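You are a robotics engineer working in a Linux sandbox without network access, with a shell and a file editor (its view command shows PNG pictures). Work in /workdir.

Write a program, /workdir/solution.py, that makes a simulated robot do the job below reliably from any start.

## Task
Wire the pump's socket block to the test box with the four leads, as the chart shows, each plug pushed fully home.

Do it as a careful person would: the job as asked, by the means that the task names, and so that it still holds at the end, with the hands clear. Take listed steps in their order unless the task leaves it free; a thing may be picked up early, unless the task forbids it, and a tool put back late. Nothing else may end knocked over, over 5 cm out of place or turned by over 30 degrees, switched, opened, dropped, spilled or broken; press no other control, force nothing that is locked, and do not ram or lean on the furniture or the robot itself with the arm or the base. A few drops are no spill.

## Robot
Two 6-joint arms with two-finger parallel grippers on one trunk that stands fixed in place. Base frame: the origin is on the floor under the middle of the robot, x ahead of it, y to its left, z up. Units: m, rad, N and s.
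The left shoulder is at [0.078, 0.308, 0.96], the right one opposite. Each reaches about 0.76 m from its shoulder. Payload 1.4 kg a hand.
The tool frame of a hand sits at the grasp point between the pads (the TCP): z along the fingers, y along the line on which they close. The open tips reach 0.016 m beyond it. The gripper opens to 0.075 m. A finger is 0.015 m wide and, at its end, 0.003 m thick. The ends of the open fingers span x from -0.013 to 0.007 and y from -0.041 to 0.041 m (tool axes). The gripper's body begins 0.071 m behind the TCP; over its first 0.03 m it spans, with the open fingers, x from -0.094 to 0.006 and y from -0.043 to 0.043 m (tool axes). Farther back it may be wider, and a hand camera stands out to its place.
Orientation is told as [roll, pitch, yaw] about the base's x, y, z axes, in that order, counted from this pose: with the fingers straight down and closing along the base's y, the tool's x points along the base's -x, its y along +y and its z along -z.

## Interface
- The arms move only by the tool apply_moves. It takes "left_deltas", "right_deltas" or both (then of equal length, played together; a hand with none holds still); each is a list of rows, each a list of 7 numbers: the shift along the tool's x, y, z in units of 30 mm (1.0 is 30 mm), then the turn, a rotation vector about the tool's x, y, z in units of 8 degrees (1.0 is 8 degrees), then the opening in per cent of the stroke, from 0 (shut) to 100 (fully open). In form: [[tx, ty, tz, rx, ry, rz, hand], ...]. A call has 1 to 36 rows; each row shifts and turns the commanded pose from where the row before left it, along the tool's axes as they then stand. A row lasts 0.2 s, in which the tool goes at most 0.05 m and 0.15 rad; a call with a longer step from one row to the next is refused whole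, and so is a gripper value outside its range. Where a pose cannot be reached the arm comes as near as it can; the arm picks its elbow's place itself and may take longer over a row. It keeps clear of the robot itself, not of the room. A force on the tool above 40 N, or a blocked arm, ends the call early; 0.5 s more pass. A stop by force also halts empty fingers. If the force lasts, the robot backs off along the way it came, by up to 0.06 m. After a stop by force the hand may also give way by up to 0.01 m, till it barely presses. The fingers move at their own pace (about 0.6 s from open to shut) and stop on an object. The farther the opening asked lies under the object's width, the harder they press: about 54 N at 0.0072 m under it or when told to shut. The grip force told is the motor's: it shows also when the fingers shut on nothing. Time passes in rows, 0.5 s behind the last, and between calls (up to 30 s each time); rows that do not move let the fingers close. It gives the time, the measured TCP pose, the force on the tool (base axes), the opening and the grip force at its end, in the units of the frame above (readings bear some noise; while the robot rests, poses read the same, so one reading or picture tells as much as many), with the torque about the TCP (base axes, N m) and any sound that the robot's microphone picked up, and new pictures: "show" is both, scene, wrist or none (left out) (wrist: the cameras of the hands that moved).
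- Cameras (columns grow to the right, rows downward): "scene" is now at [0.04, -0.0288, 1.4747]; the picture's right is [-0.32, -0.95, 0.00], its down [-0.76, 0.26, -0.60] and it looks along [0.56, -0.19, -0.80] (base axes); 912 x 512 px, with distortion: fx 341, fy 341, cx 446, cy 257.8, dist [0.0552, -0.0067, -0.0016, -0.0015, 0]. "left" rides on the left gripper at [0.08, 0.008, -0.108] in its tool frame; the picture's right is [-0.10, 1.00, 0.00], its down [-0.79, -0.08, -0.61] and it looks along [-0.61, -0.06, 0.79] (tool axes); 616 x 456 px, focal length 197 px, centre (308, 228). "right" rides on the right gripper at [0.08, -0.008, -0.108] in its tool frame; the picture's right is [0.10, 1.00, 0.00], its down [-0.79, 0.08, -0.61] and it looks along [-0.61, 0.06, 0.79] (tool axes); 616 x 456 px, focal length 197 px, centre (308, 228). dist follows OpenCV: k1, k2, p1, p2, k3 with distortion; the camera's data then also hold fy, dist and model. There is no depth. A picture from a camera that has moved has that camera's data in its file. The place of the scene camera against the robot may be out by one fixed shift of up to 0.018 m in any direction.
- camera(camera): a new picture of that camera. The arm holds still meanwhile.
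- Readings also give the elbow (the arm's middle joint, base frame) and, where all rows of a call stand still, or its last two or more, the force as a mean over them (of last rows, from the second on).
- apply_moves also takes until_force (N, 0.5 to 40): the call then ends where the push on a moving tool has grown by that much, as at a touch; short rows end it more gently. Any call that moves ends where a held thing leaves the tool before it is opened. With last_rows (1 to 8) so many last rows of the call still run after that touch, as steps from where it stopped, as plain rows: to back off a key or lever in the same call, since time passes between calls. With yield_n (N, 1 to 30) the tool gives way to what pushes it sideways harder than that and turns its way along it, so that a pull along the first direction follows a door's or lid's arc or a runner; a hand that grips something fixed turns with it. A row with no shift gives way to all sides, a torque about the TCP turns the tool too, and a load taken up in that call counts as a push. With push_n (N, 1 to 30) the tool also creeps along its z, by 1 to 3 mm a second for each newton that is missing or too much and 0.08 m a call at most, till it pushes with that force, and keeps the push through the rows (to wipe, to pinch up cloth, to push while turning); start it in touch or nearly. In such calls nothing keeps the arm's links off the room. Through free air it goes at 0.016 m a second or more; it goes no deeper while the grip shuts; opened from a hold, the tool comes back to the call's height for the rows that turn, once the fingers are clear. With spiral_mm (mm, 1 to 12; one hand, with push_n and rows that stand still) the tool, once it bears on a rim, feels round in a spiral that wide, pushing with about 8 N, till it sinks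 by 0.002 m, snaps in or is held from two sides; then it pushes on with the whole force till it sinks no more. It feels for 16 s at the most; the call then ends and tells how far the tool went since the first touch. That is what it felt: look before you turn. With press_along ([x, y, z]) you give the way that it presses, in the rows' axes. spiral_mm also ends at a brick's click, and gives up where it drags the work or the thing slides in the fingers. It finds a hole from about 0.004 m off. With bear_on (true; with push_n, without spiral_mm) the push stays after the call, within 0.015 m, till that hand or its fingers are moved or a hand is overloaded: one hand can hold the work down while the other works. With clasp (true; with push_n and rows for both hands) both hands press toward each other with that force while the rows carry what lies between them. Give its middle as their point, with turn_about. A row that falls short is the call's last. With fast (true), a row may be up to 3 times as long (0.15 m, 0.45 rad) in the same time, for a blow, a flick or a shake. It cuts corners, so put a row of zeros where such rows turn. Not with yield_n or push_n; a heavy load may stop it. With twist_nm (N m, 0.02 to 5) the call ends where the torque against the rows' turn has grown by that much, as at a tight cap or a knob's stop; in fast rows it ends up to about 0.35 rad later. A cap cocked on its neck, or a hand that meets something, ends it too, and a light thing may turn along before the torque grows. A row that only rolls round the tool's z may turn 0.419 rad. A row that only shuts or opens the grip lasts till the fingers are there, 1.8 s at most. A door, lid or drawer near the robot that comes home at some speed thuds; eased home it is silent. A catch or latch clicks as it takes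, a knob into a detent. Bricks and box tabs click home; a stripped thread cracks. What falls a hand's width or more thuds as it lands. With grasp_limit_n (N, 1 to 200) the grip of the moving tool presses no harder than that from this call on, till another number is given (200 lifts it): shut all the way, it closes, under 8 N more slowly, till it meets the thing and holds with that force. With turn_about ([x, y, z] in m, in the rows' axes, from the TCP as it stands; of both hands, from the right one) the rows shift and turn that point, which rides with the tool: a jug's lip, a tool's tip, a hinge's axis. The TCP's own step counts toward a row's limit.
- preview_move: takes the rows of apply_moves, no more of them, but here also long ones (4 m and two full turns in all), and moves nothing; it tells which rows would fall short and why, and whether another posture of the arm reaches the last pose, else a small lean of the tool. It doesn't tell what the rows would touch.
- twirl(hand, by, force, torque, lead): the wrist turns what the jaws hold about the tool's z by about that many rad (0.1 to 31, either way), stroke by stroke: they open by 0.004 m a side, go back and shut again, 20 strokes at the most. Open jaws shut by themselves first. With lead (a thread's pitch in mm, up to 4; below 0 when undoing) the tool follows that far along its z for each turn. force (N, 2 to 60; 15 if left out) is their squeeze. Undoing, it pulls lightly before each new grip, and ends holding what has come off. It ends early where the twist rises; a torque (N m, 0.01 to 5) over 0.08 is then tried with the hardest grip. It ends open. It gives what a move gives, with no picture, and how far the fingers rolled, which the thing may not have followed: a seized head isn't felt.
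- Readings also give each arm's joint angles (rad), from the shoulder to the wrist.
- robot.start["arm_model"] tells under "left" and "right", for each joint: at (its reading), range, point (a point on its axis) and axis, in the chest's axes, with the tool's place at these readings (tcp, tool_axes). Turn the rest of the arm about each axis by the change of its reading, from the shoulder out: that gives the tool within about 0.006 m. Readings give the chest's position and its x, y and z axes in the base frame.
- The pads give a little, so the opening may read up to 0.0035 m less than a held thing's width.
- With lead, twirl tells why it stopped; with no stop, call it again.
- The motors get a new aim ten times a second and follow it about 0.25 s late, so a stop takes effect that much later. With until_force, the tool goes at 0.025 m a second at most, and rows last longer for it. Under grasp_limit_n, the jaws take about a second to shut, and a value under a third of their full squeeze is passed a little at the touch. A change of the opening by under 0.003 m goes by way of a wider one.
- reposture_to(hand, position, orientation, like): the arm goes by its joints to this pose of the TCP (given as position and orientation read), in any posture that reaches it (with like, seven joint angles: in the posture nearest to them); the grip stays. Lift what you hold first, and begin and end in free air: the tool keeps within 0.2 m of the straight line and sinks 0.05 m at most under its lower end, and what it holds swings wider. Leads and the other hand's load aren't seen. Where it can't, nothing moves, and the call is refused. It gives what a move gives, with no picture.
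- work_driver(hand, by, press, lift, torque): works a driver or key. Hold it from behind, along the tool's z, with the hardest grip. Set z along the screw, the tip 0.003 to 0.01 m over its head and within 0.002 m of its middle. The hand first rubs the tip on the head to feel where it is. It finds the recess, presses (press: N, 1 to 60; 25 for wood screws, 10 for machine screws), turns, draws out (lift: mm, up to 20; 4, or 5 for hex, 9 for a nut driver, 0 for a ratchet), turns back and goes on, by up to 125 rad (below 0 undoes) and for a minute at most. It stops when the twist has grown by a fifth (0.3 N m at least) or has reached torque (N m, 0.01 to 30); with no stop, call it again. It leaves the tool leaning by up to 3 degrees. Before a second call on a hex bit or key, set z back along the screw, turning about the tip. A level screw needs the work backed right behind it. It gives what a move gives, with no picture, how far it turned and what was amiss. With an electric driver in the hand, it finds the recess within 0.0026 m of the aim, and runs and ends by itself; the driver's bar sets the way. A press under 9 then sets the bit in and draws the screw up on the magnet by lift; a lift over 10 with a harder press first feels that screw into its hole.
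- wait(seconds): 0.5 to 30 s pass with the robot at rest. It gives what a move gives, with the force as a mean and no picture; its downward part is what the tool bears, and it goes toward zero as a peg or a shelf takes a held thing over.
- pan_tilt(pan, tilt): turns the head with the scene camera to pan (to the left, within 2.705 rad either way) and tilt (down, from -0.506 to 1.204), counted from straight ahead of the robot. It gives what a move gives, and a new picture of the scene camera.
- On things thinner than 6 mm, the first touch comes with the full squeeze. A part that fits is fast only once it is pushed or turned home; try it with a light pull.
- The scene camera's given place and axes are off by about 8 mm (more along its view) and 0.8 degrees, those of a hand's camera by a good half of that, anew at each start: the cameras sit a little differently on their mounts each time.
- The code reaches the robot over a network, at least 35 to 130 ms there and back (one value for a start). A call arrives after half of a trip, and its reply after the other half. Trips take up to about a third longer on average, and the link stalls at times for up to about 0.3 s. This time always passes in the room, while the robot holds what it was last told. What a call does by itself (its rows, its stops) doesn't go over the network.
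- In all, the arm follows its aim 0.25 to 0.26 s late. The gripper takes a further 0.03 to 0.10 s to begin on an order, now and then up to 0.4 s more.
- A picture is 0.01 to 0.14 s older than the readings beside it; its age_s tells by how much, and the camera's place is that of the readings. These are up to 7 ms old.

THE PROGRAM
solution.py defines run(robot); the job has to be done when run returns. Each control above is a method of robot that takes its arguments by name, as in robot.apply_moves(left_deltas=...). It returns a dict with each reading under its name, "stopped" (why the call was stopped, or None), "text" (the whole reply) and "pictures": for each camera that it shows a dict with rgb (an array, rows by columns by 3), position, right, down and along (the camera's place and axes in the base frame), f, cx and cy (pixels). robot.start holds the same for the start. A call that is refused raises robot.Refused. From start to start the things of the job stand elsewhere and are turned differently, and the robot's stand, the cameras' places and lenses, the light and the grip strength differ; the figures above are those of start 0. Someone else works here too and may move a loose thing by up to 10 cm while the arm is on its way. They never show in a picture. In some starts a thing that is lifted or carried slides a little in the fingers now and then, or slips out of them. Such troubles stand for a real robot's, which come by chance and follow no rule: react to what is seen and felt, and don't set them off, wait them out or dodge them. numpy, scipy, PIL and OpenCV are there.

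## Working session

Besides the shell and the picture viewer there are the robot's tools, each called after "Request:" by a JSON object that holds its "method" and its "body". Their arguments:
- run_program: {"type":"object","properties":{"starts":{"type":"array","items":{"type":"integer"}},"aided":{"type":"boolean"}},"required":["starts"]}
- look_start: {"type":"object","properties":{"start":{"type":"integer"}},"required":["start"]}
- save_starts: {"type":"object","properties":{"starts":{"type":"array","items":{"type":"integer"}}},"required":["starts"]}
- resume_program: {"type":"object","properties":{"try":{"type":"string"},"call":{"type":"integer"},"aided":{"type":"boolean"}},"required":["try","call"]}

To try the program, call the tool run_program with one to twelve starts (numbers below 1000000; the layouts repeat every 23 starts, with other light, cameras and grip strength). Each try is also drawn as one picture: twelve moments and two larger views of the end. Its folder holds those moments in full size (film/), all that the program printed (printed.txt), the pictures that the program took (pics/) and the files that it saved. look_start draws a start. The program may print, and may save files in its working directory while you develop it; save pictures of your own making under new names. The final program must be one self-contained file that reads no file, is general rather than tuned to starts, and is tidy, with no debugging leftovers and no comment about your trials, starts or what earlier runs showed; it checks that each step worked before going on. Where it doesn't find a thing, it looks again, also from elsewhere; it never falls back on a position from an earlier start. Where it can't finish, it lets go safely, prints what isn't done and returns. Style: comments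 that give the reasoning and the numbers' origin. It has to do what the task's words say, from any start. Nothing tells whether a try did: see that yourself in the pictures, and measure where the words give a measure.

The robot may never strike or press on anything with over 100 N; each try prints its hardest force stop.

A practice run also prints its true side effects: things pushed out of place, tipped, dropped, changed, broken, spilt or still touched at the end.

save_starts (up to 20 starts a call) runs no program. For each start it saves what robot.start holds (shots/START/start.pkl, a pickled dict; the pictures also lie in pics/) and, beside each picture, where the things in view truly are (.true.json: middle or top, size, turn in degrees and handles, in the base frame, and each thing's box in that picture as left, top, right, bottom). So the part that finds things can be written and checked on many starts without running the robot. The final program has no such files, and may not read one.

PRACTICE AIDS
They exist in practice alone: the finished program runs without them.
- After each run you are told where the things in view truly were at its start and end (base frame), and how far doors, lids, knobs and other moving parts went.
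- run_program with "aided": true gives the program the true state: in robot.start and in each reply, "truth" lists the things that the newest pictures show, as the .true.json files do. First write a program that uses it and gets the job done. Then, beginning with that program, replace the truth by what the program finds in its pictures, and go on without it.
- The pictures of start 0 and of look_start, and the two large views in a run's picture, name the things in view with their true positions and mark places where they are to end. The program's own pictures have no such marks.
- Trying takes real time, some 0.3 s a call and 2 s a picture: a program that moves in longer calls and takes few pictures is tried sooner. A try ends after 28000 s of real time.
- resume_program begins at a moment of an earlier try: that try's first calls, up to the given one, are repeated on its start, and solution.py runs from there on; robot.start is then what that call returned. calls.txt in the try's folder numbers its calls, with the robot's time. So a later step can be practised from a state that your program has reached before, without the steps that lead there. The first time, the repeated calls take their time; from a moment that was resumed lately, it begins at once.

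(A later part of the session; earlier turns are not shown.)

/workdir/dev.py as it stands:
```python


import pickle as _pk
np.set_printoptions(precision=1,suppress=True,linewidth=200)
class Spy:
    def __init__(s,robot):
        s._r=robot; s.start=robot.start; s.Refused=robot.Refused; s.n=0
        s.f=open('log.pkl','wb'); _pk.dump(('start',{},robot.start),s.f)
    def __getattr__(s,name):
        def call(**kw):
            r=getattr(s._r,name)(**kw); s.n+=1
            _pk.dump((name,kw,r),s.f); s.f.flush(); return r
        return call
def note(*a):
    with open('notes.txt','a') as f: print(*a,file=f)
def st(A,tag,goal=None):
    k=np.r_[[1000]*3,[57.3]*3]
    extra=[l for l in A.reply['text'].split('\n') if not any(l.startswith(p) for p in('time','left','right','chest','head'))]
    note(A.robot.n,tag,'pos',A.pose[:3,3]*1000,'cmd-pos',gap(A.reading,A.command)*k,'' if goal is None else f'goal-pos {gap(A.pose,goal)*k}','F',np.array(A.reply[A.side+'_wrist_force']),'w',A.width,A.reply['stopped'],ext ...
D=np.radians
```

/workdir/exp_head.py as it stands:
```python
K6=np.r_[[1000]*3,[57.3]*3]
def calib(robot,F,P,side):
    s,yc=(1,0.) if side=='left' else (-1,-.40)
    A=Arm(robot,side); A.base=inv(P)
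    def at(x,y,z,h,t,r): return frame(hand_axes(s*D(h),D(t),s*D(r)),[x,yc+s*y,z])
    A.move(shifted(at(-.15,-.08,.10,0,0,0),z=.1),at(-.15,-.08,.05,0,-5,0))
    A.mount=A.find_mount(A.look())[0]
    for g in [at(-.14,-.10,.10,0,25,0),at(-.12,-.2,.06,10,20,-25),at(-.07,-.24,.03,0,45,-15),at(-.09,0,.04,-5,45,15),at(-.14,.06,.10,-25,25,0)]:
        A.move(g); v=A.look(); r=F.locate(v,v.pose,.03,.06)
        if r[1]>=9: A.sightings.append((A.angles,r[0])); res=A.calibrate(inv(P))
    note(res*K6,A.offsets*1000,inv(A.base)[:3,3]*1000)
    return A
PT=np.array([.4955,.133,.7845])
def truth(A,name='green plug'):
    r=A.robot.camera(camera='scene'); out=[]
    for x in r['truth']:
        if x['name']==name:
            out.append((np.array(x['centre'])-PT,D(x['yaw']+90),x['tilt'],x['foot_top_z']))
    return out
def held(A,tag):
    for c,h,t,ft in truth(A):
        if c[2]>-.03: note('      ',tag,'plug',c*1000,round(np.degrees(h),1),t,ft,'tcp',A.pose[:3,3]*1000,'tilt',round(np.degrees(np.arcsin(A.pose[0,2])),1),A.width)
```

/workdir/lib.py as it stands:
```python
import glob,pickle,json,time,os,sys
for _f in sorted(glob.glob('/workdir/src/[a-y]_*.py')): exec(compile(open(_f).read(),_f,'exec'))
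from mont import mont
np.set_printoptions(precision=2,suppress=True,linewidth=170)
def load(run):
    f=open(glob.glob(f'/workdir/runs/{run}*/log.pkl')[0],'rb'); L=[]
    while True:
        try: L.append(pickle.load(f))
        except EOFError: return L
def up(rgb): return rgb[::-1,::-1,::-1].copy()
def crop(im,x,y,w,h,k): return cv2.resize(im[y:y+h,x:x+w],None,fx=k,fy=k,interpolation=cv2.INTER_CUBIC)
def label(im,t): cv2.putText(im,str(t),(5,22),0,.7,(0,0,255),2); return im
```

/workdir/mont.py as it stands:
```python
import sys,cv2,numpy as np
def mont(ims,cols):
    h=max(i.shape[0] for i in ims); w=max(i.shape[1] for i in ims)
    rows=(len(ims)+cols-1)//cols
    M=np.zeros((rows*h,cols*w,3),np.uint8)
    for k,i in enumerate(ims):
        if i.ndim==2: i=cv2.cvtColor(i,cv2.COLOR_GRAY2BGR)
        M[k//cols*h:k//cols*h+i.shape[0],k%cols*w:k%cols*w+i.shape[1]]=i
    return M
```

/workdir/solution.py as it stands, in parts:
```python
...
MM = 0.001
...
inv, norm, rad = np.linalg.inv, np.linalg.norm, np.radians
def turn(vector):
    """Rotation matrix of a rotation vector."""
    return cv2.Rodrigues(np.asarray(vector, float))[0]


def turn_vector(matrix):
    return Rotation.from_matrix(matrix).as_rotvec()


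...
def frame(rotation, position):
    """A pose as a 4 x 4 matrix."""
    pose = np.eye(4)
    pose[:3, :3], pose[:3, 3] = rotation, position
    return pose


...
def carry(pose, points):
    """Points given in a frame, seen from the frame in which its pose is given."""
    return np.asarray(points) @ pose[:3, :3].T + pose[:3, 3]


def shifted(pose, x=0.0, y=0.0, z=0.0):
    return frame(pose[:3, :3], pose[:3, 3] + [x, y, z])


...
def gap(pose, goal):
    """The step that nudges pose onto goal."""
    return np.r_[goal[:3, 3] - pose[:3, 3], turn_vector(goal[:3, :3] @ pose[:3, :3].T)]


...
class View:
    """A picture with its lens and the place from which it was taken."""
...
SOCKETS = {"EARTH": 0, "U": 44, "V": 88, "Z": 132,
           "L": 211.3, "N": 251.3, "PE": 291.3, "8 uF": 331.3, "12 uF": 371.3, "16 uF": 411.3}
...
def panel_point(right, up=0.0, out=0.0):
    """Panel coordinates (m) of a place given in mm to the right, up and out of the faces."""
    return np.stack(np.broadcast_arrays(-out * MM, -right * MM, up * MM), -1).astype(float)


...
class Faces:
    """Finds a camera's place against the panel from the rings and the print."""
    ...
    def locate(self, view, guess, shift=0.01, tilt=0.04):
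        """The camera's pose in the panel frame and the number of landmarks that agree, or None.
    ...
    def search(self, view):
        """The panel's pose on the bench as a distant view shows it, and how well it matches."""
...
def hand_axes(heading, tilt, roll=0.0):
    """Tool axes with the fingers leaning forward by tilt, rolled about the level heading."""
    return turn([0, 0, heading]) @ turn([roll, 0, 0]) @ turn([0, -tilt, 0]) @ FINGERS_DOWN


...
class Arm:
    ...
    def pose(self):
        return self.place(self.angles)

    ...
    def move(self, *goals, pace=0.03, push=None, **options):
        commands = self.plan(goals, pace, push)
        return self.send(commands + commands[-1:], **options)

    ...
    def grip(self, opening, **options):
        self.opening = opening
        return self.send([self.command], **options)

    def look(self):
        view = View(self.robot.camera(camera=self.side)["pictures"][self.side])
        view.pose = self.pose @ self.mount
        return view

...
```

```bash
cd /workdir && cat runs/012_start0/notes.txt
```

```text
[[-0.2 -1.3  0.3  0.2 -0.   0.1]
 [ 0.2 -2.2 -0.2  0.1  0.4  0.2]
 [ 2.5 -3.  -0.9 -0.2  0.3 -0.4]
 [-0.3  3.1  0.3 -0.1 -0.2 -0.1]
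 [-2.3  3.5  0.3  0.   0.5  0.2]] [-11.8  13.1  40.6  -6.3 -27.5  66.6] [475.2 137.4 769.8]
16 down pos [ 64.5 107.  -27.3] cmd-pos [ -4.3   1.1 -13.7  -0.2   0.8  -0.5] goal-pos [ 1.1 -0.5 -2.9 -0.  -0.2  0.2] F [-1.2  0.   5.8] w 0.0345 None []
17 shut pos [ 66.1 105.5 -27.5] cmd-pos [ -5.9   2.6 -13.5   0.2   1.5  -0.3]  F [ 0.1 -0.8  5. ] w 0.0127 None []
       up plug [ 82.5 115.   20.5] 6.0 90 [0.798, 0.813] tcp [ 65.6 105.9  30.4] tilt 43.6 0.0127
    first 16 [-0.3 -2.   0.4] tip [-13.4  -2.   -2.2] rot [ 0.4  0.7 -0.2]
       before plug [-36.5 -46.   -3.5] -2.0 89 [0.774, 0.789] tcp [-56.9 -45.9   7.7] tilt 43.3 0.0127
    touch 19 [-0.9  1.  -0.3] tip [-2.6  1.1  2.9] rot [ 0.4  0.7 -0.2]
       touch plug [-25.5 -43.    2.5] -2.0 89 [0.779, 0.795] tcp [-46.1 -42.8  12.8] tilt 43.3 0.0127
    y 0 start 18 [ 0.3 -0.4  0. ] tip [-0.6 -1.3  4.7] rot [ 0.2  0.2 -0.5]
      z 0 18 [0.1 0.7 0.4] tip [2.  1.6 1.5] rot [-0.1 -0.4  0.7]
      z -5 18 [-0.3 -0.8  0.2] tip [3.5 1.5 1.1] rot [-0.2 -1.   0.6]
      back 18 [ 0.5 -0.  -0.2] tip [3.6 1.5 1.1] rot [ 0.  -0.7  0.5]
    y 0 start 19 [-0.3 -0.  -0.1] tip [-0.6  0.1  4.7] rot [ 0.1  0.3 -0.2]
      z 0 18 [ 0.1  0.9 -0.5] tip [1.8 1.4 1.1] rot [-0.1 -0.2  0. ]
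      z -5 18 [0.4 0.1 0.6] tip [3.4 1.3 0.8] rot [-0.5 -0.9  0.6]
      back 18 [-0.4 -0.  -0.2] tip [3.4 1.3 0.7] rot [-0.4 -0.8  0.6]
    y 1 start 18 [-0.4 -0.6 -0.1] tip [-0.6 -1.7  5.6] rot [-0.1 -0.  -0.3]
      z 0 18 [0.2 0.1 0. ] tip [1.7 1.3 0.7] rot [ 0.3 -0.4  0.3]
      z -5 18 [-0.2 -0.4  0.1] tip [2.6 1.3 0.6] rot [-0.1 -1.   0.3]
      back 18 [ 0.3 -0.2 -0.1] tip [2.7 1.2 0.5] rot [-0.  -0.2  0.2]
    y -1 start 19 [ 0.1  0.6 -0.1] tip [-0.6 -0.4  4.9] rot [ 0.2  0.1 -0.1]
      z 0 18 [-0.1 -0.2  0.1] tip [1.9 1.2 0.5] rot [ 0.4 -0.2  0.7]
      z -5 18 [-0.4  0.5  0.2] tip [3.1 1.2 0.3] rot [-0.1 -0.8  0.7]
      back 18 [ 0.3 -0.3 -0.6] tip [3.1 1.1 0.2] rot [-0.2 -0.7  0.6]
    y 2 start 19 [-0.3 -0.5  0.1] tip [-0.5  1.3  4.7] rot [ 0.   0.  -0.5]
      z 0 18 [0.2 0.7 0.3] tip [1.5 1.1 0.2] rot [-0.2 -0.4 -0. ]
      z -5 18 [ 0.4 -0.1  0.2] tip [3.1 1.1 0.1] rot [-0.4 -0.9  0.3]
      back 18 [-0.8  0.1  0. ] tip [3.1 1.1 0.1] rot [-0.6 -0.8  0.3]
    y -2 start 18 [ 0.7 -0.5  0.1] tip [-0.7 -2.5  4.9] rot [ 0.1  0.  -0.1]
      z 0 18 [-0.3 -0.1 -0. ] tip [-0.7 -2.3  2. ] rot [ 0.3  0.1 -0.2]
      z -5 16 [ 0.   0.2 -0.1] tip [-0.7 -2.3 -6.8] rot [ 0.5  0.4 -0.2]
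      back 16 [ 0.4 -0.2 -0.1] tip [-0.8 -1.1 -4.4] rot [ 0.6  0.5 -0.1]
    y 0 start 18 [-0.3 -0.  -0.1] tip [-0.6 -1.4  5.9] rot [-0.2  0.  -0.1]
      z 0 18 [0.3 0.2 0.1] tip [ 1.4  1.  -0.2] rot [ 0.3 -0.2  0.2]
      z -5 18 [-0.7  0.2  0.3] tip [ 2.8  1.  -0.4] rot [ 0.1 -0.6  0.4]
      back 18 [ 0.1  0.4 -0.6] tip [ 2.8  1.  -0.4] rot [-0.  -0.4  0.2]
    y 0 start 19 [-0.5 -0.3 -0. ] tip [-0.5 -0.3  5.6] rot [ 0.4 -0.   0.1]
      z 0 18 [ 0.4 -0.   0.4] tip [0.6 0.4 0. ] rot [0.  0.2 0.1]
      z -5 18 [ 0.1  0.2 -0.1] tip [ 2.7  0.9 -0.5] rot [-0.3 -0.4  0.3]
      back 18 [ 0.4  0.6 -0.3] tip [ 2.6  0.9 -0.5] rot [-0.3 -0.4  0.3]
    poke 0.0 1.8 17 [-0.2 -1.3  0.1] tip [-0.6 -7.1  3.5] rot [-0.6 -0.2 -0.8]
    poke -1.4 1.8 17 [-0.  -0.1  0.4] tip [-0.6 -4.8  2.6] rot [-0.4  0.2 -0.6]
    poke -0.8 -0.3 17 [-0.4  0.3 -0.7] tip [-0.6 -5.4  1.3] rot [-0.4 -0.  -0.5]
    poke 1.3 -0.4 17 [ 0.3 -0.3  0.4] tip [-0.6 -4.   0.1] rot [-0.5  0.2 -0.7]
    poke 0.2 -1.9 17 [ 0.2 -0.2  0. ] tip [-0.6 -4.5 -0.3] rot [-0.3  0.  -0.6]
    poke 1.0 0.2 17 [-0.5  0.6 -0.2] tip [-0.7 -1.9  0.3] rot [-0.1  0.3 -0.5]
    poke -0.7 1.2 17 [ 0.   0.1 -0. ] tip [-0.6 -3.7  0.5] rot [-0.3  0.5 -0.7]
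    poke -0.8 -0.2 16 [-0.2 -0.2  0.4] tip [-0.6 -7.4  0.2] rot [-0.5  0.2 -0.8]
    poke -1.5 -0.4 16 [ 0.3 -0.2 -0.2] tip [-0.6 -5.6 -0.6] rot [-0.3  0.1 -0.7]
    poke -1.2 -1.0 16 [-0.4  0.2 -0.2] tip [-0.7 -5.1 -1.4] rot [-0.2  0.3 -0.5]
    poke 1.0 -0.9 18 [ 0.6  0.1 -0.1] tip [ 2.   0.8 -0.8] rot [-0.2 -0.1  0.2]
    f 6 18 [-0.5 -0.1  0.4] tip [ 3.9  0.8 -0.8] rot [ 0.1  0.  -0. ]
172  pos [-42.3 -43.2   8.7] cmd-pos [30.9 -5.7 21.7 -2.7 -6.2  1.7]  F [-9.6  2.4  1.3] w 0.0126 None []
    f 9 18 [-1.  -0.5 -0.1] tip [ 6.3  0.8 -0.7] rot [-0.1 -0.1  0.1]
174  pos [-40.  -43.3   8.6] cmd-pos [ 49.1 -11.1  41.   -5.3 -11.2   3.1]  F [-9.1  1.9  0.1] w 0.0126 None []
    f 12 18 [-0.4  0.2 -0.4] tip [ 7.5  0.7 -0.6] rot [-0.  -0.   0.1]
176  pos [-38.7 -43.4   8.8] cmd-pos [ 60.2  -8.2  52.1  -5.8 -13.8   4.2]  F [-13.9   3.   -0.8] w 0.0126 None []
    f 15 18 [-0.9 -0.5  0.4] tip [ 8.5  0.7 -0.5] rot [-0.1 -0.   0.1]
178  pos [-37.7 -43.3   8.9] cmd-pos [ 76.9 -11.1  74.1  -8.4 -18.7   5.7]  F [-18.9   3.5   0.4] w 0.0126 None []
    f 18 18 [ 1.7  0.9 -0.1] tip [12.6  0.6 -0.1] rot [-0.6 -0.5  0.3]
180  pos [-33.8 -43.5   8.9] cmd-pos [0. 0. 0. 0. 0. 0.]  F [-0.1 -0.7  0.1] w 0.0126 stopped in row 2 (left hand): the arm was blocked; the commanded pose is now the measured one ['heard: snap', 'stops so far: 1', 'stopped in row 2 (left hand): the arm was blocked; the commanded pose is now the measured one']
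       home plug [-12.5 -43.   -0.5] 0.0 93 [0.775, 0.793] tcp [-33.8 -43.5   8.9] tilt 44.5 0.0126
    relax 18 [ 0.3 -0.   0.2] tip [12.6  0.6 -0.1] rot [-0.2 -0.   0.1]
       released plug [-12.5 -43.   -0.5] 0.0 92 [0.776, 0.793] tcp [-33.1 -43.7   9.8] tilt 44.1 0.0302
```

```bash
cd /workdir
python3 - <<'EOF'
from lib import *
L=load('012_start0')
idx=[i for i,(n,kw,r) in enumerate(L) if n=='camera' and kw['camera']=='left']
print(L[180][1],L[180][2]['text'],L[180][2].keys())
ims=[]
for i in idx[-4:]:
    im=up(L[i][2]['pictures']['left']['rgb'])
    im=crop(im,208,140,200,170,4.4); im=(255*(im/255.)**.7).astype(np.uint8)
    ims.append(label(im,i))
cv2.imwrite('v/a.png',mont(ims[:12],2))
EOF
```

```text
{'camera': 'left'} taken dict_keys(['stopped', 'text', 'taken', 'truth', 'pictures'])
```

View /workdir/v/a.png

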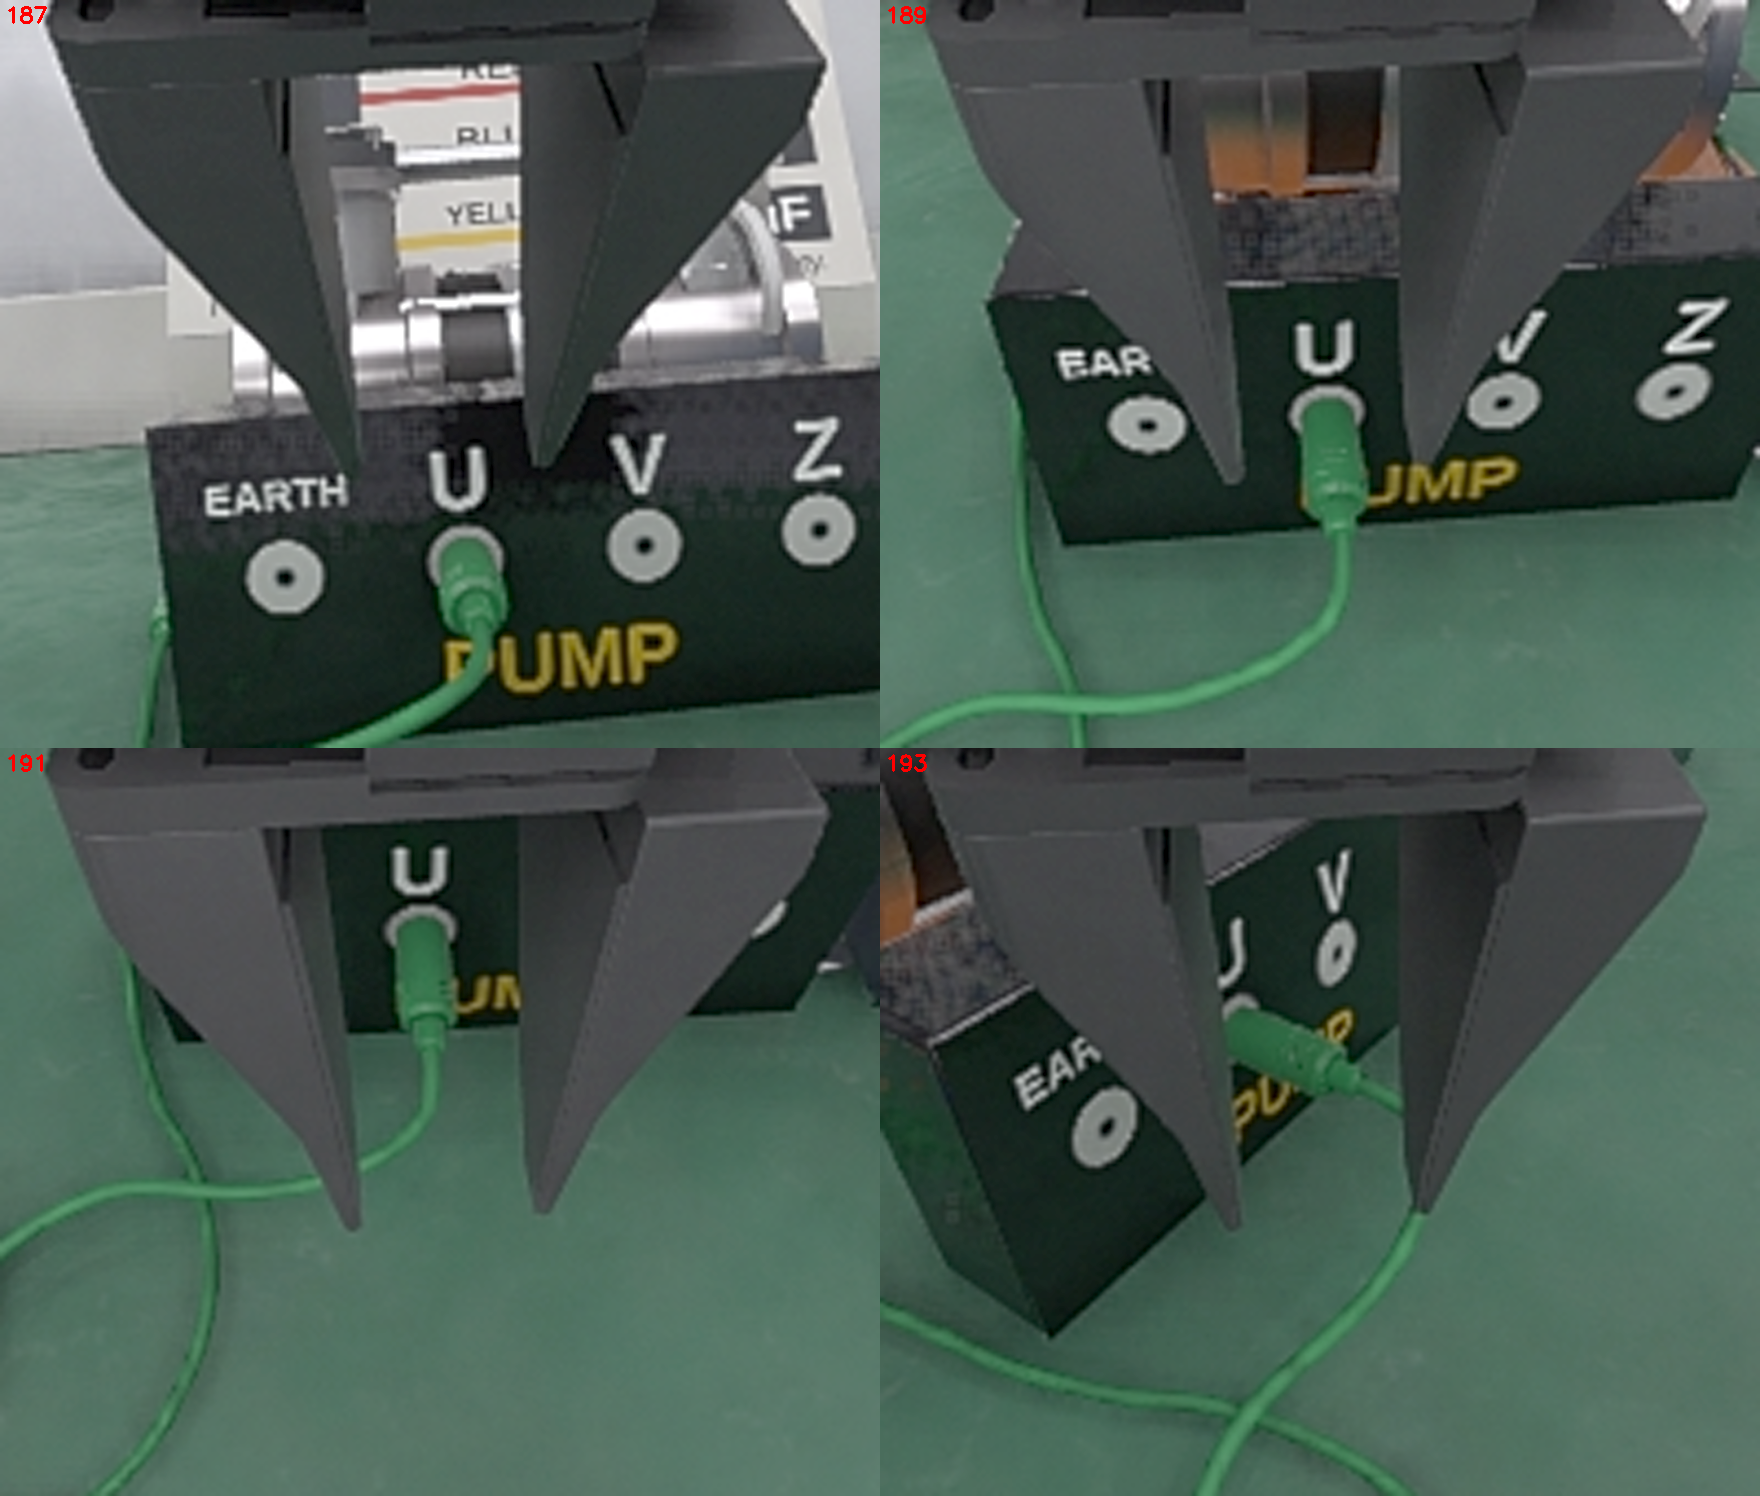

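```bash
cd /workdir && cat runs/011_start0/notes.txt; cat > exp10.py <<'EOF'
def run(robot):
    robot=Spy(robot); F=Faces(); rng=np.random.default_rng(1)
    P,score=F.search(View(robot.start['pictures']['scene']))
    A=calib(robot,F,P,'left')
    c,h,_,_=max(truth(A),key=lambda t:t[0][1]); fw=turn([0,0,h])[:,0]
    R=hand_axes(h,D(44)); p=c-fw*(.012+.006); p[2]=-.0445+.0163
    A.opening=.034
    A.move(frame(R,p+[0,0,.06])); A.move(frame(R,p+[0,0,.015]),pace=.01)
    g=frame(R,p+[0,0,-.002]); A.move(g,pace=.003); st(A,'down',g)
    A.grip(0); st(A,'shut')
    A.move(shifted(A.pose,z=.06),pace=.01); held(A,'up')
    R=hand_axes(0,D(44))
    A.move(frame(R,[-.10,.10,.03]),frame(R,[-.10,-.044,.02]))
    tip=R.T@[.0436,0,-.0094]
    def see(tag):
        v=A.look(); pose,n=F.locate(v,v.pose); A.trim=pose@inv(v.pose)@A.trim
        t=(carry(A.pose,tip)-S)*1000
        note('   ',tag,n,(gap(v.pose,pose)*K6)[:3],'tip',t,'rot',turn_vector(A.pose[:3,:3]@R.T)*57.3); return t
    def at(x,y,z): return frame(R,S+np.array([x,y,z])*MM-R@tip)
    def push(f): return np.array([f,0,0.]),tip
    for k,(name,roll) in enumerate((('U',0),('EARTH',0),('L',-10),('PE',-25))):
        S=panel_point(SOCKETS[name]); R=hand_axes(0,D(44),D(roll))
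        A.move(at(-40,0,5)); A.move(at(-12,0,5),pace=.01); see('first '+name); note(A.angles)
        for y in (0,2,-2,4,-4):
            A.move(at(-6,y,5),pace=.003); A.move(at(-2,y,5),pace=.002); A.move(at(-2,y,5),push=push(2)); t0=see('touch')
            if y==0: held(A,'touch')
            A.move(at(t0[0],y,-5),at(t0[0],y,0),pace=.001,push=push(2)); t=see('slid')
            if t[0]>t0[0]+1.5: break
        for f in ((8,14,18,20,12,18,0,24) if k==0 else (8,14,18,22,0,18)):
            A.move(at(t[0]+1,*t[1:]),push=push(f)); st(A,f'f {f}'); t[0]=see(f'f {f}')[0]
            if f in (18,24): held(A,'')
        A.move(at(*t)); see('relax'); held(A,'relax')
        for f in (5,10,14,17):
            A.move(at(t[0]-1,*t[1:]),push=push(-f)); st(A,f'pull {f}')
            if carry(A.pose,tip)[0]<-.001: break
        A.move(at(-20,*t[1:]),pace=.004); held(A,'out')
        if A.width<.005 or carry(A.pose,tip)[0]>-.01: return
EOF
cat src/[a-c]_*.py dev.py exp_head.py exp10.py > solution.py
```

```text
['stopped', 'text', 'time', 'left_position', 'left_orientation', 'left_wrist_force', 'left_mean force', 'left_moment', 'left_width', 'left_grasp_force', 'left_joint angles', 'left_elbow', 'right_position', 'right_orientation', 'right_wrist_force', 'right_mean force', 'right_moment', 'right_width', 'right_grasp_force', 'right_joint angles', 'right_elbow', "left joints allow a turn about the tool's z of", 'the left tool went since the first touch', 'chest position', 'chest axes', 'head pan, tilt', 'stops so far', 'truth', 'pictures', 'arm_model'] []
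```

Request:
{"method": "run_program", "body": {"starts": [0], "aided": true}}

```text
start 0: the program ran to its end; ended at 230 s after 199 calls; force stops 0; side effects: run green lead a is still touched; picture: runs/013_start0/film.png
truly, at the start (base frame, m): green test lead middle [0.453, 0.199, 0.743]; green plug middle [0.579, 0.242, 0.747], turned -82.0 degrees; green plug middle [0.587, 0.189, 0.747], turned -83.0 degrees; red test lead middle [0.407, -0.533, 0.743]; red plug middle [0.54, -0.524, 0.747], turned -98.0 degrees; red plug middle [0.532, -0.577, 0.747], turned -98.0 degrees; blue test lead middle [0.435, 0.299, 0.744]; blue plug middle [0.518, 0.405, 0.747], turned -51.0 degrees; blue plug middle [0.552, 0.362, 0.747], turned -54.0 degrees; yellow test lead middle [0.571, -0.403, 0.743]; yellow plug middle [0.697, -0.36, 0.747], turned -83.0 degrees; yellow plug middle [0.704, -0.414, 0.747], turned -83.0 degrees
truly, at the end (base frame, m): green test lead middle [0.443, 0.027, 0.761]; green plug middle [0.467, -0.155, 0.787], turned -83.0 degrees; red test lead middle [0.407, -0.533, 0.743]; red plug middle [0.54, -0.524, 0.747], turned -98.0 degrees; red plug middle [0.532, -0.577, 0.747], turned -98.0 degrees; blue test lead middle [0.44, 0.202, 0.744]; blue plug middle [0.47, 0.324, 0.747], turned -25.0 degrees; yellow test lead middle [0.571, -0.403, 0.743]; yellow plug middle [0.697, -0.36, 0.747], turned -83.0 degrees; yellow plug middle [0.704, -0.414, 0.747], turned -83.0 degrees
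```

```bash
cd /workdir && sed 's/; the commanded pose is now the measured one//g; s/stopped in row/ROW/g; s/(left hand): the arm was//g' runs/013_start0/notes.txt | cut -c1-200 | tail -n +6
```

```text
16 down pos [ 64.6 107.1 -28. ] cmd-pos [ 7.2 -2.3 -5.3 -0.7 -0.8 -0.2] goal-pos [ 1.1 -0.6 -2.2  0.3 -0.2 -0.1] F [-6.   1.1  6.3] w 0.0345 None []
17 shut pos [ 66.9 105.5 -27.7] cmd-pos [ 4.9 -1.2 -5.6 -0.5 -0.3 -0.2]  F [-5.1  0.7  4.7] w 0.0124 None []
       up plug [ 83.5 116.   20.5] 7.0 89 [0.796, 0.813] tcp [ 66.6 105.5  30.3] tilt 43.6 0.0124
    first U 18 [-1.  -1.7  1.2] tip [-11.9  -3.1   5.8] rot [-0.1  0.2 -0.1]
[ 0.7  0.5  2.2 -0.2  2.   0.5]
    touch 18 [ 0.3  0.1 -0.4] tip [-3.3 -0.8  4.4] rot [ 0.1 -0.  -0.5]
       touch plug [-26.5 -44.    3.5] -1.0 90 [0.779, 0.796] tcp [-46.9 -44.5  13.7] tilt 44.0 0.0124
    slid 18 [ 0.4 -0.2 -0.2] tip [1.3 0.8 1.6] rot [ 0.  -0.6  0.7]
31 f 8 pos [-38.6 -42.7  12.2] cmd-pos [ 42.9 -10.5  49.6  -4.8 -10.3   2.5]  F [-5.6  0.3 -5.6] w 0.0124 None []
    f 8 18 [-1.5  0.1 -0.7] tip [3.5 0.8 1.9] rot [-0.4 -0.2 -0. ]
33 f 14 pos [-36.6 -42.6  11.4] cmd-pos [ 66.4  -4.4  63.3  -5.4 -16.3   6.8]  F [-14.6   4.   -0.8] w 0.0124 None []
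    f 14 18 [-1.1 -0.4  0.3] tip [5.8 0.8 2.2] rot [-0.2 -0.3 -0. ]
35 f 18 pos [-32.2 -43.   11.8] cmd-pos [ 81.2  -6.2  85.   -8.5 -20.3   7.2]  F [-17.9   1.7  -2. ] w 0.0124 None ['heard: snap']
    f 18 18 [-1.1 -0.1  0.1] tip [10.3  0.7  2.3] rot [-0.2 -0.6  0.2]
        plug [-12.5 -43.    0.5] -1.0 89 [0.777, 0.794] tcp [-33.4 -43.5  11.2] tilt 44.6 0.0124
38 f 20 pos [-32.6 -43.1  11.3] cmd-pos [ 93.1  -4.8  97.6 -10.  -23.    8.2]  F [-24.7   4.1   0.8] w 0.0124 None []
    f 20 18 [-0.7 -0.2  0.3] tip [10.3  0.7  2.3] rot [-0.  -0.4  0.1]
40 f 12 pos [-34.8 -43.9  11. ] cmd-pos [ 64.   -6.9  53.6  -6.  -13.9   4.6]  F [-18.6   2.6   1.6] w 0.0124 None []
    f 12 18 [ 1.4 -0.1 -0.3] tip [10.4  0.7  2.2] rot [ 0.1 -0.1 -0.1]
42 f 18 pos [-32.  -42.7  11.6] cmd-pos [ 87.4  -6.2  85.3  -9.  -21.    7.3]  F [-24.3   3.4   2.2] w 0.0123 None []
    f 18 18 [-1.1  0.1  0.4] tip [10.4  0.7  2. ] rot [ 0.1 -0.  -0.1]
        plug [-12.5 -43.    0.5] -1.0 89 [0.777, 0.794] tcp [-33.2 -43.2  11.4] tilt 44.0 0.0123
45 f 0 pos [-36.9 -45.5   9.8] cmd-pos [ 4.8  0.8 -6.4 -0.6  0.7  0.4]  F [-7.6  2.3  4.4] w 0.0123 None []
    f 0 18 [3.4 1.4 0.2] tip [10.4  0.8  1.6] rot [ 0.2  0.4 -0.1]
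47 f 24 pos [-32.  -42.2  11.9] cmd-pos [0. 0. 0. 0. 0. 0.]  F [-0.1 -1.1  0.1] w 0.0123 ROW 11  blocked ['stops so far: 1', 'ROW 11  blocked']
    f 24 18 [-1.1 -0.4 -0.8] tip [10.4  0.9  1.3] rot [0.  0.2 0. ]
        plug [-12.5 -43.    0.5] -1.0 90 [0.777, 0.793] tcp [-33.2 -43.1  10.8] tilt 43.8 0.0123
    relax 18 [ 0.4 -0.8 -0. ] tip [10.4  0.9  1.3] rot [0.  0.2 0. ]
       relax plug [-12.5 -43.    0.5] -1.0 90 [0.777, 0.793] tcp [-33.2 -43.1  10.9] tilt 43.8 0.0123
53 pull 5 pos [-34.4 -45.3  10. ] cmd-pos [-24.3   8.2 -11.2   3.2   4.9  -1.5]  F [ 6.5 -3.5 -2.5] w 0.0123 None ['stops so far: 1']
54 pull 10 pos [-36.7 -45.8  10. ] cmd-pos [-47.8  11.2 -24.4   4.2  10.8  -3.6]  F [ 8.  -1.4 -4. ] w 0.0123 None ['stops so far: 1']
55 pull 14 pos [-41.  -45.8   8.9] cmd-pos [-71.   22.9 -38.3   7.6  14.9  -4.2]  F [11.6 -3.   0.4] w 0.0123 None ['stops so far: 1']
56 pull 17 pos [-38.7 -45.7  10.3] cmd-pos [0. 0. 0. 0. 0. 0.]  F [ 0.6  0.9 -1.4] w 0.0123 ROW 2  blocked ['stops so far: 2', 'ROW 2  blocked']
       out plug [-42.5 -44.   -1.5] -2.0 90 [0.775, 0.791] tcp [-64.6 -45.2   8.7] tilt 43.5 0.0123
    first EARTH 17 [ 2.4  0.2 -0.1] tip [-9.9 -7.9  5.3] rot [-1.  0. -1.]
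[ 0.5  0.4  2.3 -0.3  1.9  0.4]
    touch 17 [-0.2  0.6 -1.1] tip [-1.5 -1.6  4. ] rot [ 0.2  0.  -0.3]
       touch plug [-26.5   0.    3.5] -1.0 90 [0.779, 0.796] tcp [-45.1  -1.4  13.4] tilt 44.0 0.0123
    slid 16 [-0.4 -0.1  0.1] tip [1.7 0.9 1.1] rot [-0.  -0.8  0.6]
69 f 8 pos [-38.8   2.   11.7] cmd-pos [ 45.8 -11.2  52.   -4.4 -11.6   2.1]  F [-6.   0.9 -6.1] w 0.0118 None ['stops so far: 2']
    f 8 16 [-1.  -0.6 -0.3] tip [3.7 0.8 1.5] rot [-0.4  0.3 -0. ]
71 f 14 pos [-35.7   1.2  11.2] cmd-pos [ 72.8 -11.3  75.4  -6.1 -19.4   5.5]  F [-14.4   4.    0.2] w 0.0118 None ['stops so far: 2']
    f 14 16 [-1.  -0.3  0.4] tip [6.9 0.7 1.7] rot [-0.3 -0.3  0.1]
73 f 18 pos [-31.1   0.8  11.4] cmd-pos [ 84.9  -8.7  93.5  -8.  -22.5   5.9]  F [-19.7   2.4  -0.6] w 0.0118 None ['heard: snap', 'stops so far: 2']
    f 18 16 [-1.1 -0.3 -0.1] tip [11.4  0.6  1.9] rot [-0.3 -0.6  0.3]
        plug [-12.5   2.    0.5] -1.0 90 [0.776, 0.794] tcp [-32.3   0.4  10.8] tilt 44.6 0.0118
76 f 22 pos [-30.9   1.4  11.1] cmd-pos [103.   -6.4 119.7  -9.8 -27.7   7.6]  F [-28.9   3.    3.3] w 0.0118 None ['stops so far: 2']
    f 22 16 [-1.3 -0.7  0.3] tip [11.4  0.6  1.9] rot [-0.4 -0.5  0.2]
78 f 0 pos [-37.   -1.3   8.5] cmd-pos [ 6.3  0.7 -3.4 -0.3  0.  -0.3]  F [-8.   2.8  4.5] w 0.0117 None ['stops so far: 2']
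    f 0 16 [4.5 1.4 0.4] tip [11.4  0.7  1.3] rot [ 0.5  0.6 -0.4]
80 f 18 pos [-28.3   2.3  12.9] cmd-pos [ 84.2  -1.2  86.8  -7.9 -23.6   8.1]  F [-18.2   0.4   4.4] w 0.0117 None ['stops so far: 2']
    f 18 16 [-3.5 -0.5 -0.3] tip [11.4  0.7  1.1] rot [-0.   0.3  0.1]
        plug [-12.5   2.    0.5] -1.0 90 [0.776, 0.794] tcp [-32.1   0.7  10.7] tilt 43.7 0.0117
    relax 16 [3.4 0.9 0.1] tip [11.5  0.8  0.7] rot [ 0.1 -0.1 -0.1]
       relax plug [-12.5   2.    0.5] -1.0 91 [0.775, 0.794] tcp [-32.1   0.8  10. ] tilt 44.1 0.0117
86 pull 5 pos [-33.3  -0.8  10.1] cmd-pos [-33.3  12.8 -17.6   3.4   6.7  -0.7]  F [ 9.  -2.7 -2.5] w 0.0117 None ['stops so far: 2']
87 pull 10 pos [-35.9  -0.6   8.9] cmd-pos [-55.1  21.9 -30.9   5.5  12.   -1.8]  F [12.2 -3.8 -2.5] w 0.0117 None ['stops so far: 2']
88 pull 14 pos [-39.   -0.9   9.7] cmd-pos [-70.5  24.9 -37.9   6.3  15.9  -2. ]  F [10.3 -2.1 -0.6] w 0.0117 None ['stops so far: 2']
89 pull 17 pos [-97.8  21.  -25.9] cmd-pos [-43.9  18.3 -25.    3.9  10.   -1. ]  F [ 2.  -0.1  6.6] w 0.0117 None ['heard: pop', 'stops so far: 2']
       out plug [-55.5   6.   -5.5] 2.0 102 [0.764, 0.793] tcp [-75.7   4.6   2. ] tilt 41.7 0.0117
    first L 17 [-3.   2.9  5. ] tip [-22.7   1.3   2. ] rot [-0.   2.3 -0.9]
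[0.9 0.8 1.7 0.1 2.1 0.8]
    touch 18 [-0.4 -0.  -0. ] tip [-4.9  0.1  4.3] rot [-0.   0.6 -0.1]
       touch plug [ -25.5 -213.     6.5] 3.0 105 [0.777, 0.806] tcp [ -48.4 -209.5   14. ] tilt 43.4 0.0117
    slid 18 [-0.   0.   0.2] tip [-5.1  1.  -3.5] rot [-0.1  0.5  0.1]
    touch 18 [ 0.1 -0.2 -0.3] tip [-4.9  2.3  3.4] rot [ 0.3  0.6 -0.4]
    slid 19 [0.2 0.3 0.2] tip [-5.   2.7 -1.2] rot [ 0.1  0.4 -0.4]
    touch 15 [-0.3 -0.2 -0.5] tip [-4.9 -3.7  4.9] rot [-0.   0.5 -0.6]
    slid 18 [-0.1 -0.3  0.5] tip [-5.1 -0.  -3.5] rot [ 0.5  0.5 -0.2]
    touch 17 [-0.3  0.1 -0.6] tip [-4.9 -1.6  4.8] rot [-0.7  0.5 -1.2]
    slid 19 [ 0.6 -0.2  0.7] tip [-4.9  4.8 -1.6] rot [0.  0.3 0.1]
    touch 15 [-0.3  0.6  0.1] tip [-5.  -4.4  4.7] rot [ 0.3  0.4 -0.6]
    slid 17 [-0.1  0.1 -0.2] tip [-5.1 -4.3 -3.4] rot [-0.3  0.5 -0.1]
126 f 8 pos [ -47.6 -212.4    6.3] cmd-pos [37.4  9.1 18.6 -1.5 -8.1  5.7]  F [-5.3 -0.6  2.9] w 0.0115 None ['stops so far: 2']
    f 8 17 [-0.8 -0.7  0.8] tip [-5.  -4.1 -3.2] rot [-0.2  0.4  0. ]
128 f 14 pos [ -46.1 -212.6    6.3] cmd-pos [ 70.5   9.1  54.7  -6.  -14.4   9.9]  F [-17.3   7.6   1.8] w 0.0115 None ['stops so far: 2']
    f 14 18 [-2.2 -0.6  0.1] tip [-4.8 -4.  -3.3] rot [ 0.5 -0.4  0.3]
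130 f 18 pos [ -50.6 -215.7    5.5] cmd-pos [0. 0. 0. 0. 0. 0.]  F [-0.3 -1.4  0.3] w 0.0115 ROW 2  blocked ['stops so far: 3', 'ROW 2  blocked']
    f 18 18 [ 1.7  0.6 -0.5] tip [-5.  -4.1 -3.7] rot [ 0.7 -0.3  0.2]
        plug [ -25.5 -218.    -1.5] 5.0 106 [0.768, 0.798] tcp [ -48.7 -214.     5.4] tilt 44.3 0.0115
133 f 22 pos [ -48.3 -213.2    5.2] cmd-pos [0. 0. 0. 0. 0. 0.]  F [-0.4 -0.6 -1.1] w 0.0115 ROW 8  blocked ['stops so far: 4', 'ROW 8  blocked']
    f 22 18 [-0.2  0.   0.2] tip [-5.  -3.9 -3.8] rot [ 0.7 -0.3 -0.3]
135 f 0 pos [ -49.5 -214.2    4.5] cmd-pos [ 5.1 -4.9 12.3 -2.4 -0.7  0.2]  F [-0.7 -2.7 -1.8] w 0.0115 None ['stops so far: 4']
    f 0 18 [0.9 0.  0.2] tip [-5.  -4.5 -4.6] rot [ 0.1  0.2 -0.2]
137 f 18 pos [ -47.6 -213.8    5.5] cmd-pos [0. 0. 0. 0. 0. 0.]  F [-0.5 -1.4 -0.2] w 0.0115 ROW 6  blocked ['stops so far: 5', 'ROW 6  blocked']
    f 18 17 [-1.1  0.2 -0.6] tip [-5.1 -4.3 -4.6] rot [ 0.1  0.2 -0.2]
        plug [ -25.5 -218.    -2.5] 4.0 106 [0.767, 0.797] tcp [ -48.7 -213.8    4.8] tilt 43.7 0.0115
    relax 17 [ 0.4 -0.4 -0.1] tip [-5.1 -4.3 -4.6] rot [ 0.1  0.2 -0.2]
       relax plug [ -25.5 -218.    -2.5] 4.0 106 [0.767, 0.797] tcp [ -48.7 -213.8    4.8] tilt 43.7 0.0115
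143 pull 5 pos [ -64.3 -212.9   -3.1] cmd-pos [-9.7 -3.2  2.5 -0.5  1.3 -1.3]  F [ 3.2 -3.9 -2.5] w 0.0115 None ['stops so far: 5']
       out plug [ -33.5 -214.     1.5] 6.0 107 [0.771, 0.802] tcp [ -57.8 -211.9    8.4] tilt 45.5 0.0115
    first PE 13 [-0.9  1.8 -1.8] tip [-5.9  5.6  9.4] rot [-0.2 -1.   0.6]
[ 0.9  0.9  1.5 -0.1  2.   0.9]
    touch 15 [ 0.3 -0.6 -2. ] tip [-6.2 -1.1  2.3] rot [ 0.1  0.3 -0.7]
       touch plug [ -25.5 -294.     5.5] 4.0 104 [0.776, 0.803] tcp [ -49.7 -287.9   11. ] tilt 43.5 0.0115
    slid 15 [ 0.2  0.6 -0.6] tip [-6.3 -1.3  1.4] rot [-0.4  0.2 -0.5]
    touch 13 [-0.2  0.1  1.3] tip [-6.3  6.1 -2.5] rot [ 1.2  1.4 -0.2]
    slid 13 [ 0.  -0.  -0.2] tip [-6.3  5.7 -3.3] rot [0.7 0.7 0. ]
    touch 15 [ 0.3  0.3 -0.7] tip [-6.2  1.4  1.3] rot [ 1.1  0.6 -0.3]
    slid 15 [-0.   0.  -0.7] tip [-6.2  0.3 -1.1] rot [0.2 0.6 0. ]
    touch 15 [-0.3 -0.3  1. ] tip [-6.3  5.6 -1.4] rot [ 0.6  1.3 -0.4]
    slid 14 [ 0.7  0.2 -0.2] tip [-6.2  5.8 -2.3] rot [0.5 0.4 0. ]
    touch 15 [-0.5  0.5 -0.6] tip [-6.3 -3.2  1.1] rot [ 0.8  0.8 -0.7]
    slid 15 [ 0.2 -0.7  0.2] tip [-6.3 -3.4  0.8] rot [ 0.4  0.2 -0.1]
180 f 8 pos [ -46.9 -288.1    8.9] cmd-pos [48.8 16.7 38.3 -3.8 -7.9  8.4]  F [-6.6 -6.5 -0.7] w 0.0115 None ['stops so far: 5']
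    f 8 15 [-2.5 -1.2  0.3] tip [-6.  -3.2  0.4] rot [ 0.  -0.1  0.1]
182 f 14 pos [ -47.4 -288.6    8.9] cmd-pos [ 78.1  26.6  48.6  -5.  -11.2  11.9]  F [-17.7   2.8   0.4] w 0.0115 None ['stops so far: 5']
    f 14 15 [-2.  -0.7  0.1] tip [-5.9 -3.   0.3] rot [ 0.4 -0.3 -0.3]
184 f 18 pos [ -47.9 -289.1    8.9] cmd-pos [ 98.6  37.1  66.6  -7.2 -14.3  15.9]  F [-24.8   7.    0.4] w 0.0115 None ['stops so far: 5']
    f 18 15 [-1.4 -0.6  0.1] tip [-5.8 -3.1  0.4] rot [ 0.1 -0.1 -0.1]
        plug [ -25.5 -296.     3.5] 5.0 105 [0.774, 0.801] tcp [ -49.5 -290.3    8.8] tilt 44.1 0.0115
187 f 22 pos [ -48.  -289.4    9.1] cmd-pos [117.3  50.5  83.1  -8.7 -17.8  19.7]  F [-28.    7.    1.2] w 0.0115 None ['stops so far: 5']
    f 22 15 [-1.3 -0.5  0.1] tip [-5.8 -3.1  0.3] rot [0.2 0.1 0.1]
189 f 0 pos [ -57.4 -296.3    7.3] cmd-pos [11.3 -0.4 -0.7 -1.  -0.9  0.7]  F [-8.7  5.3  2.9] w 0.0115 None ['stops so far: 5']
    f 0 16 [ 7.2  2.8 -0.3] tip [-6.2 -3.9 -0.8] rot [ 0.2  0.6 -0.7]
191 f 18 pos [ -48.  -290.7    9.4] cmd-pos [0. 0. 0. 0. 0. 0.]  F [ 0.9 -1.7  0. ] w 0.0115 ROW 6  blocked ['stops so far: 6', 'ROW 6  blocked']
    f 18 16 [-1.6  0.1 -0.5] tip [-6.3 -3.9 -0.8] rot [ 0.1  0.6 -0.5]
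        plug [ -25.5 -297.     2.5] 5.0 104 [0.773, 0.8] tcp [ -49.8 -290.8    8.2] tilt 43.3 0.0115
    relax 16 [ 0.6 -0.3 -0. ] tip [-6.3 -2.7 -1.5] rot [ 0.1  0.6 -0.2]
       relax plug [ -25.5 -296.     1.5] 5.0 104 [0.772, 0.8] tcp [ -49.7 -289.9    7.5] tilt 43.4 0.0115
197 pull 5 pos [ -66.8 -293.4   -0.4] cmd-pos [-12.3  -3.9   3.5  -0.5   1.4  -1.6]  F [ 2.7 -3.3 -2.5] w 0.0115 None ['stops so far: 6']
       out plug [ -28.5 -288.     2.5] 7.0 105 [0.773, 0.802] tcp [ -52.6 -282.7    8.4] tilt 45.3 0.0115
```

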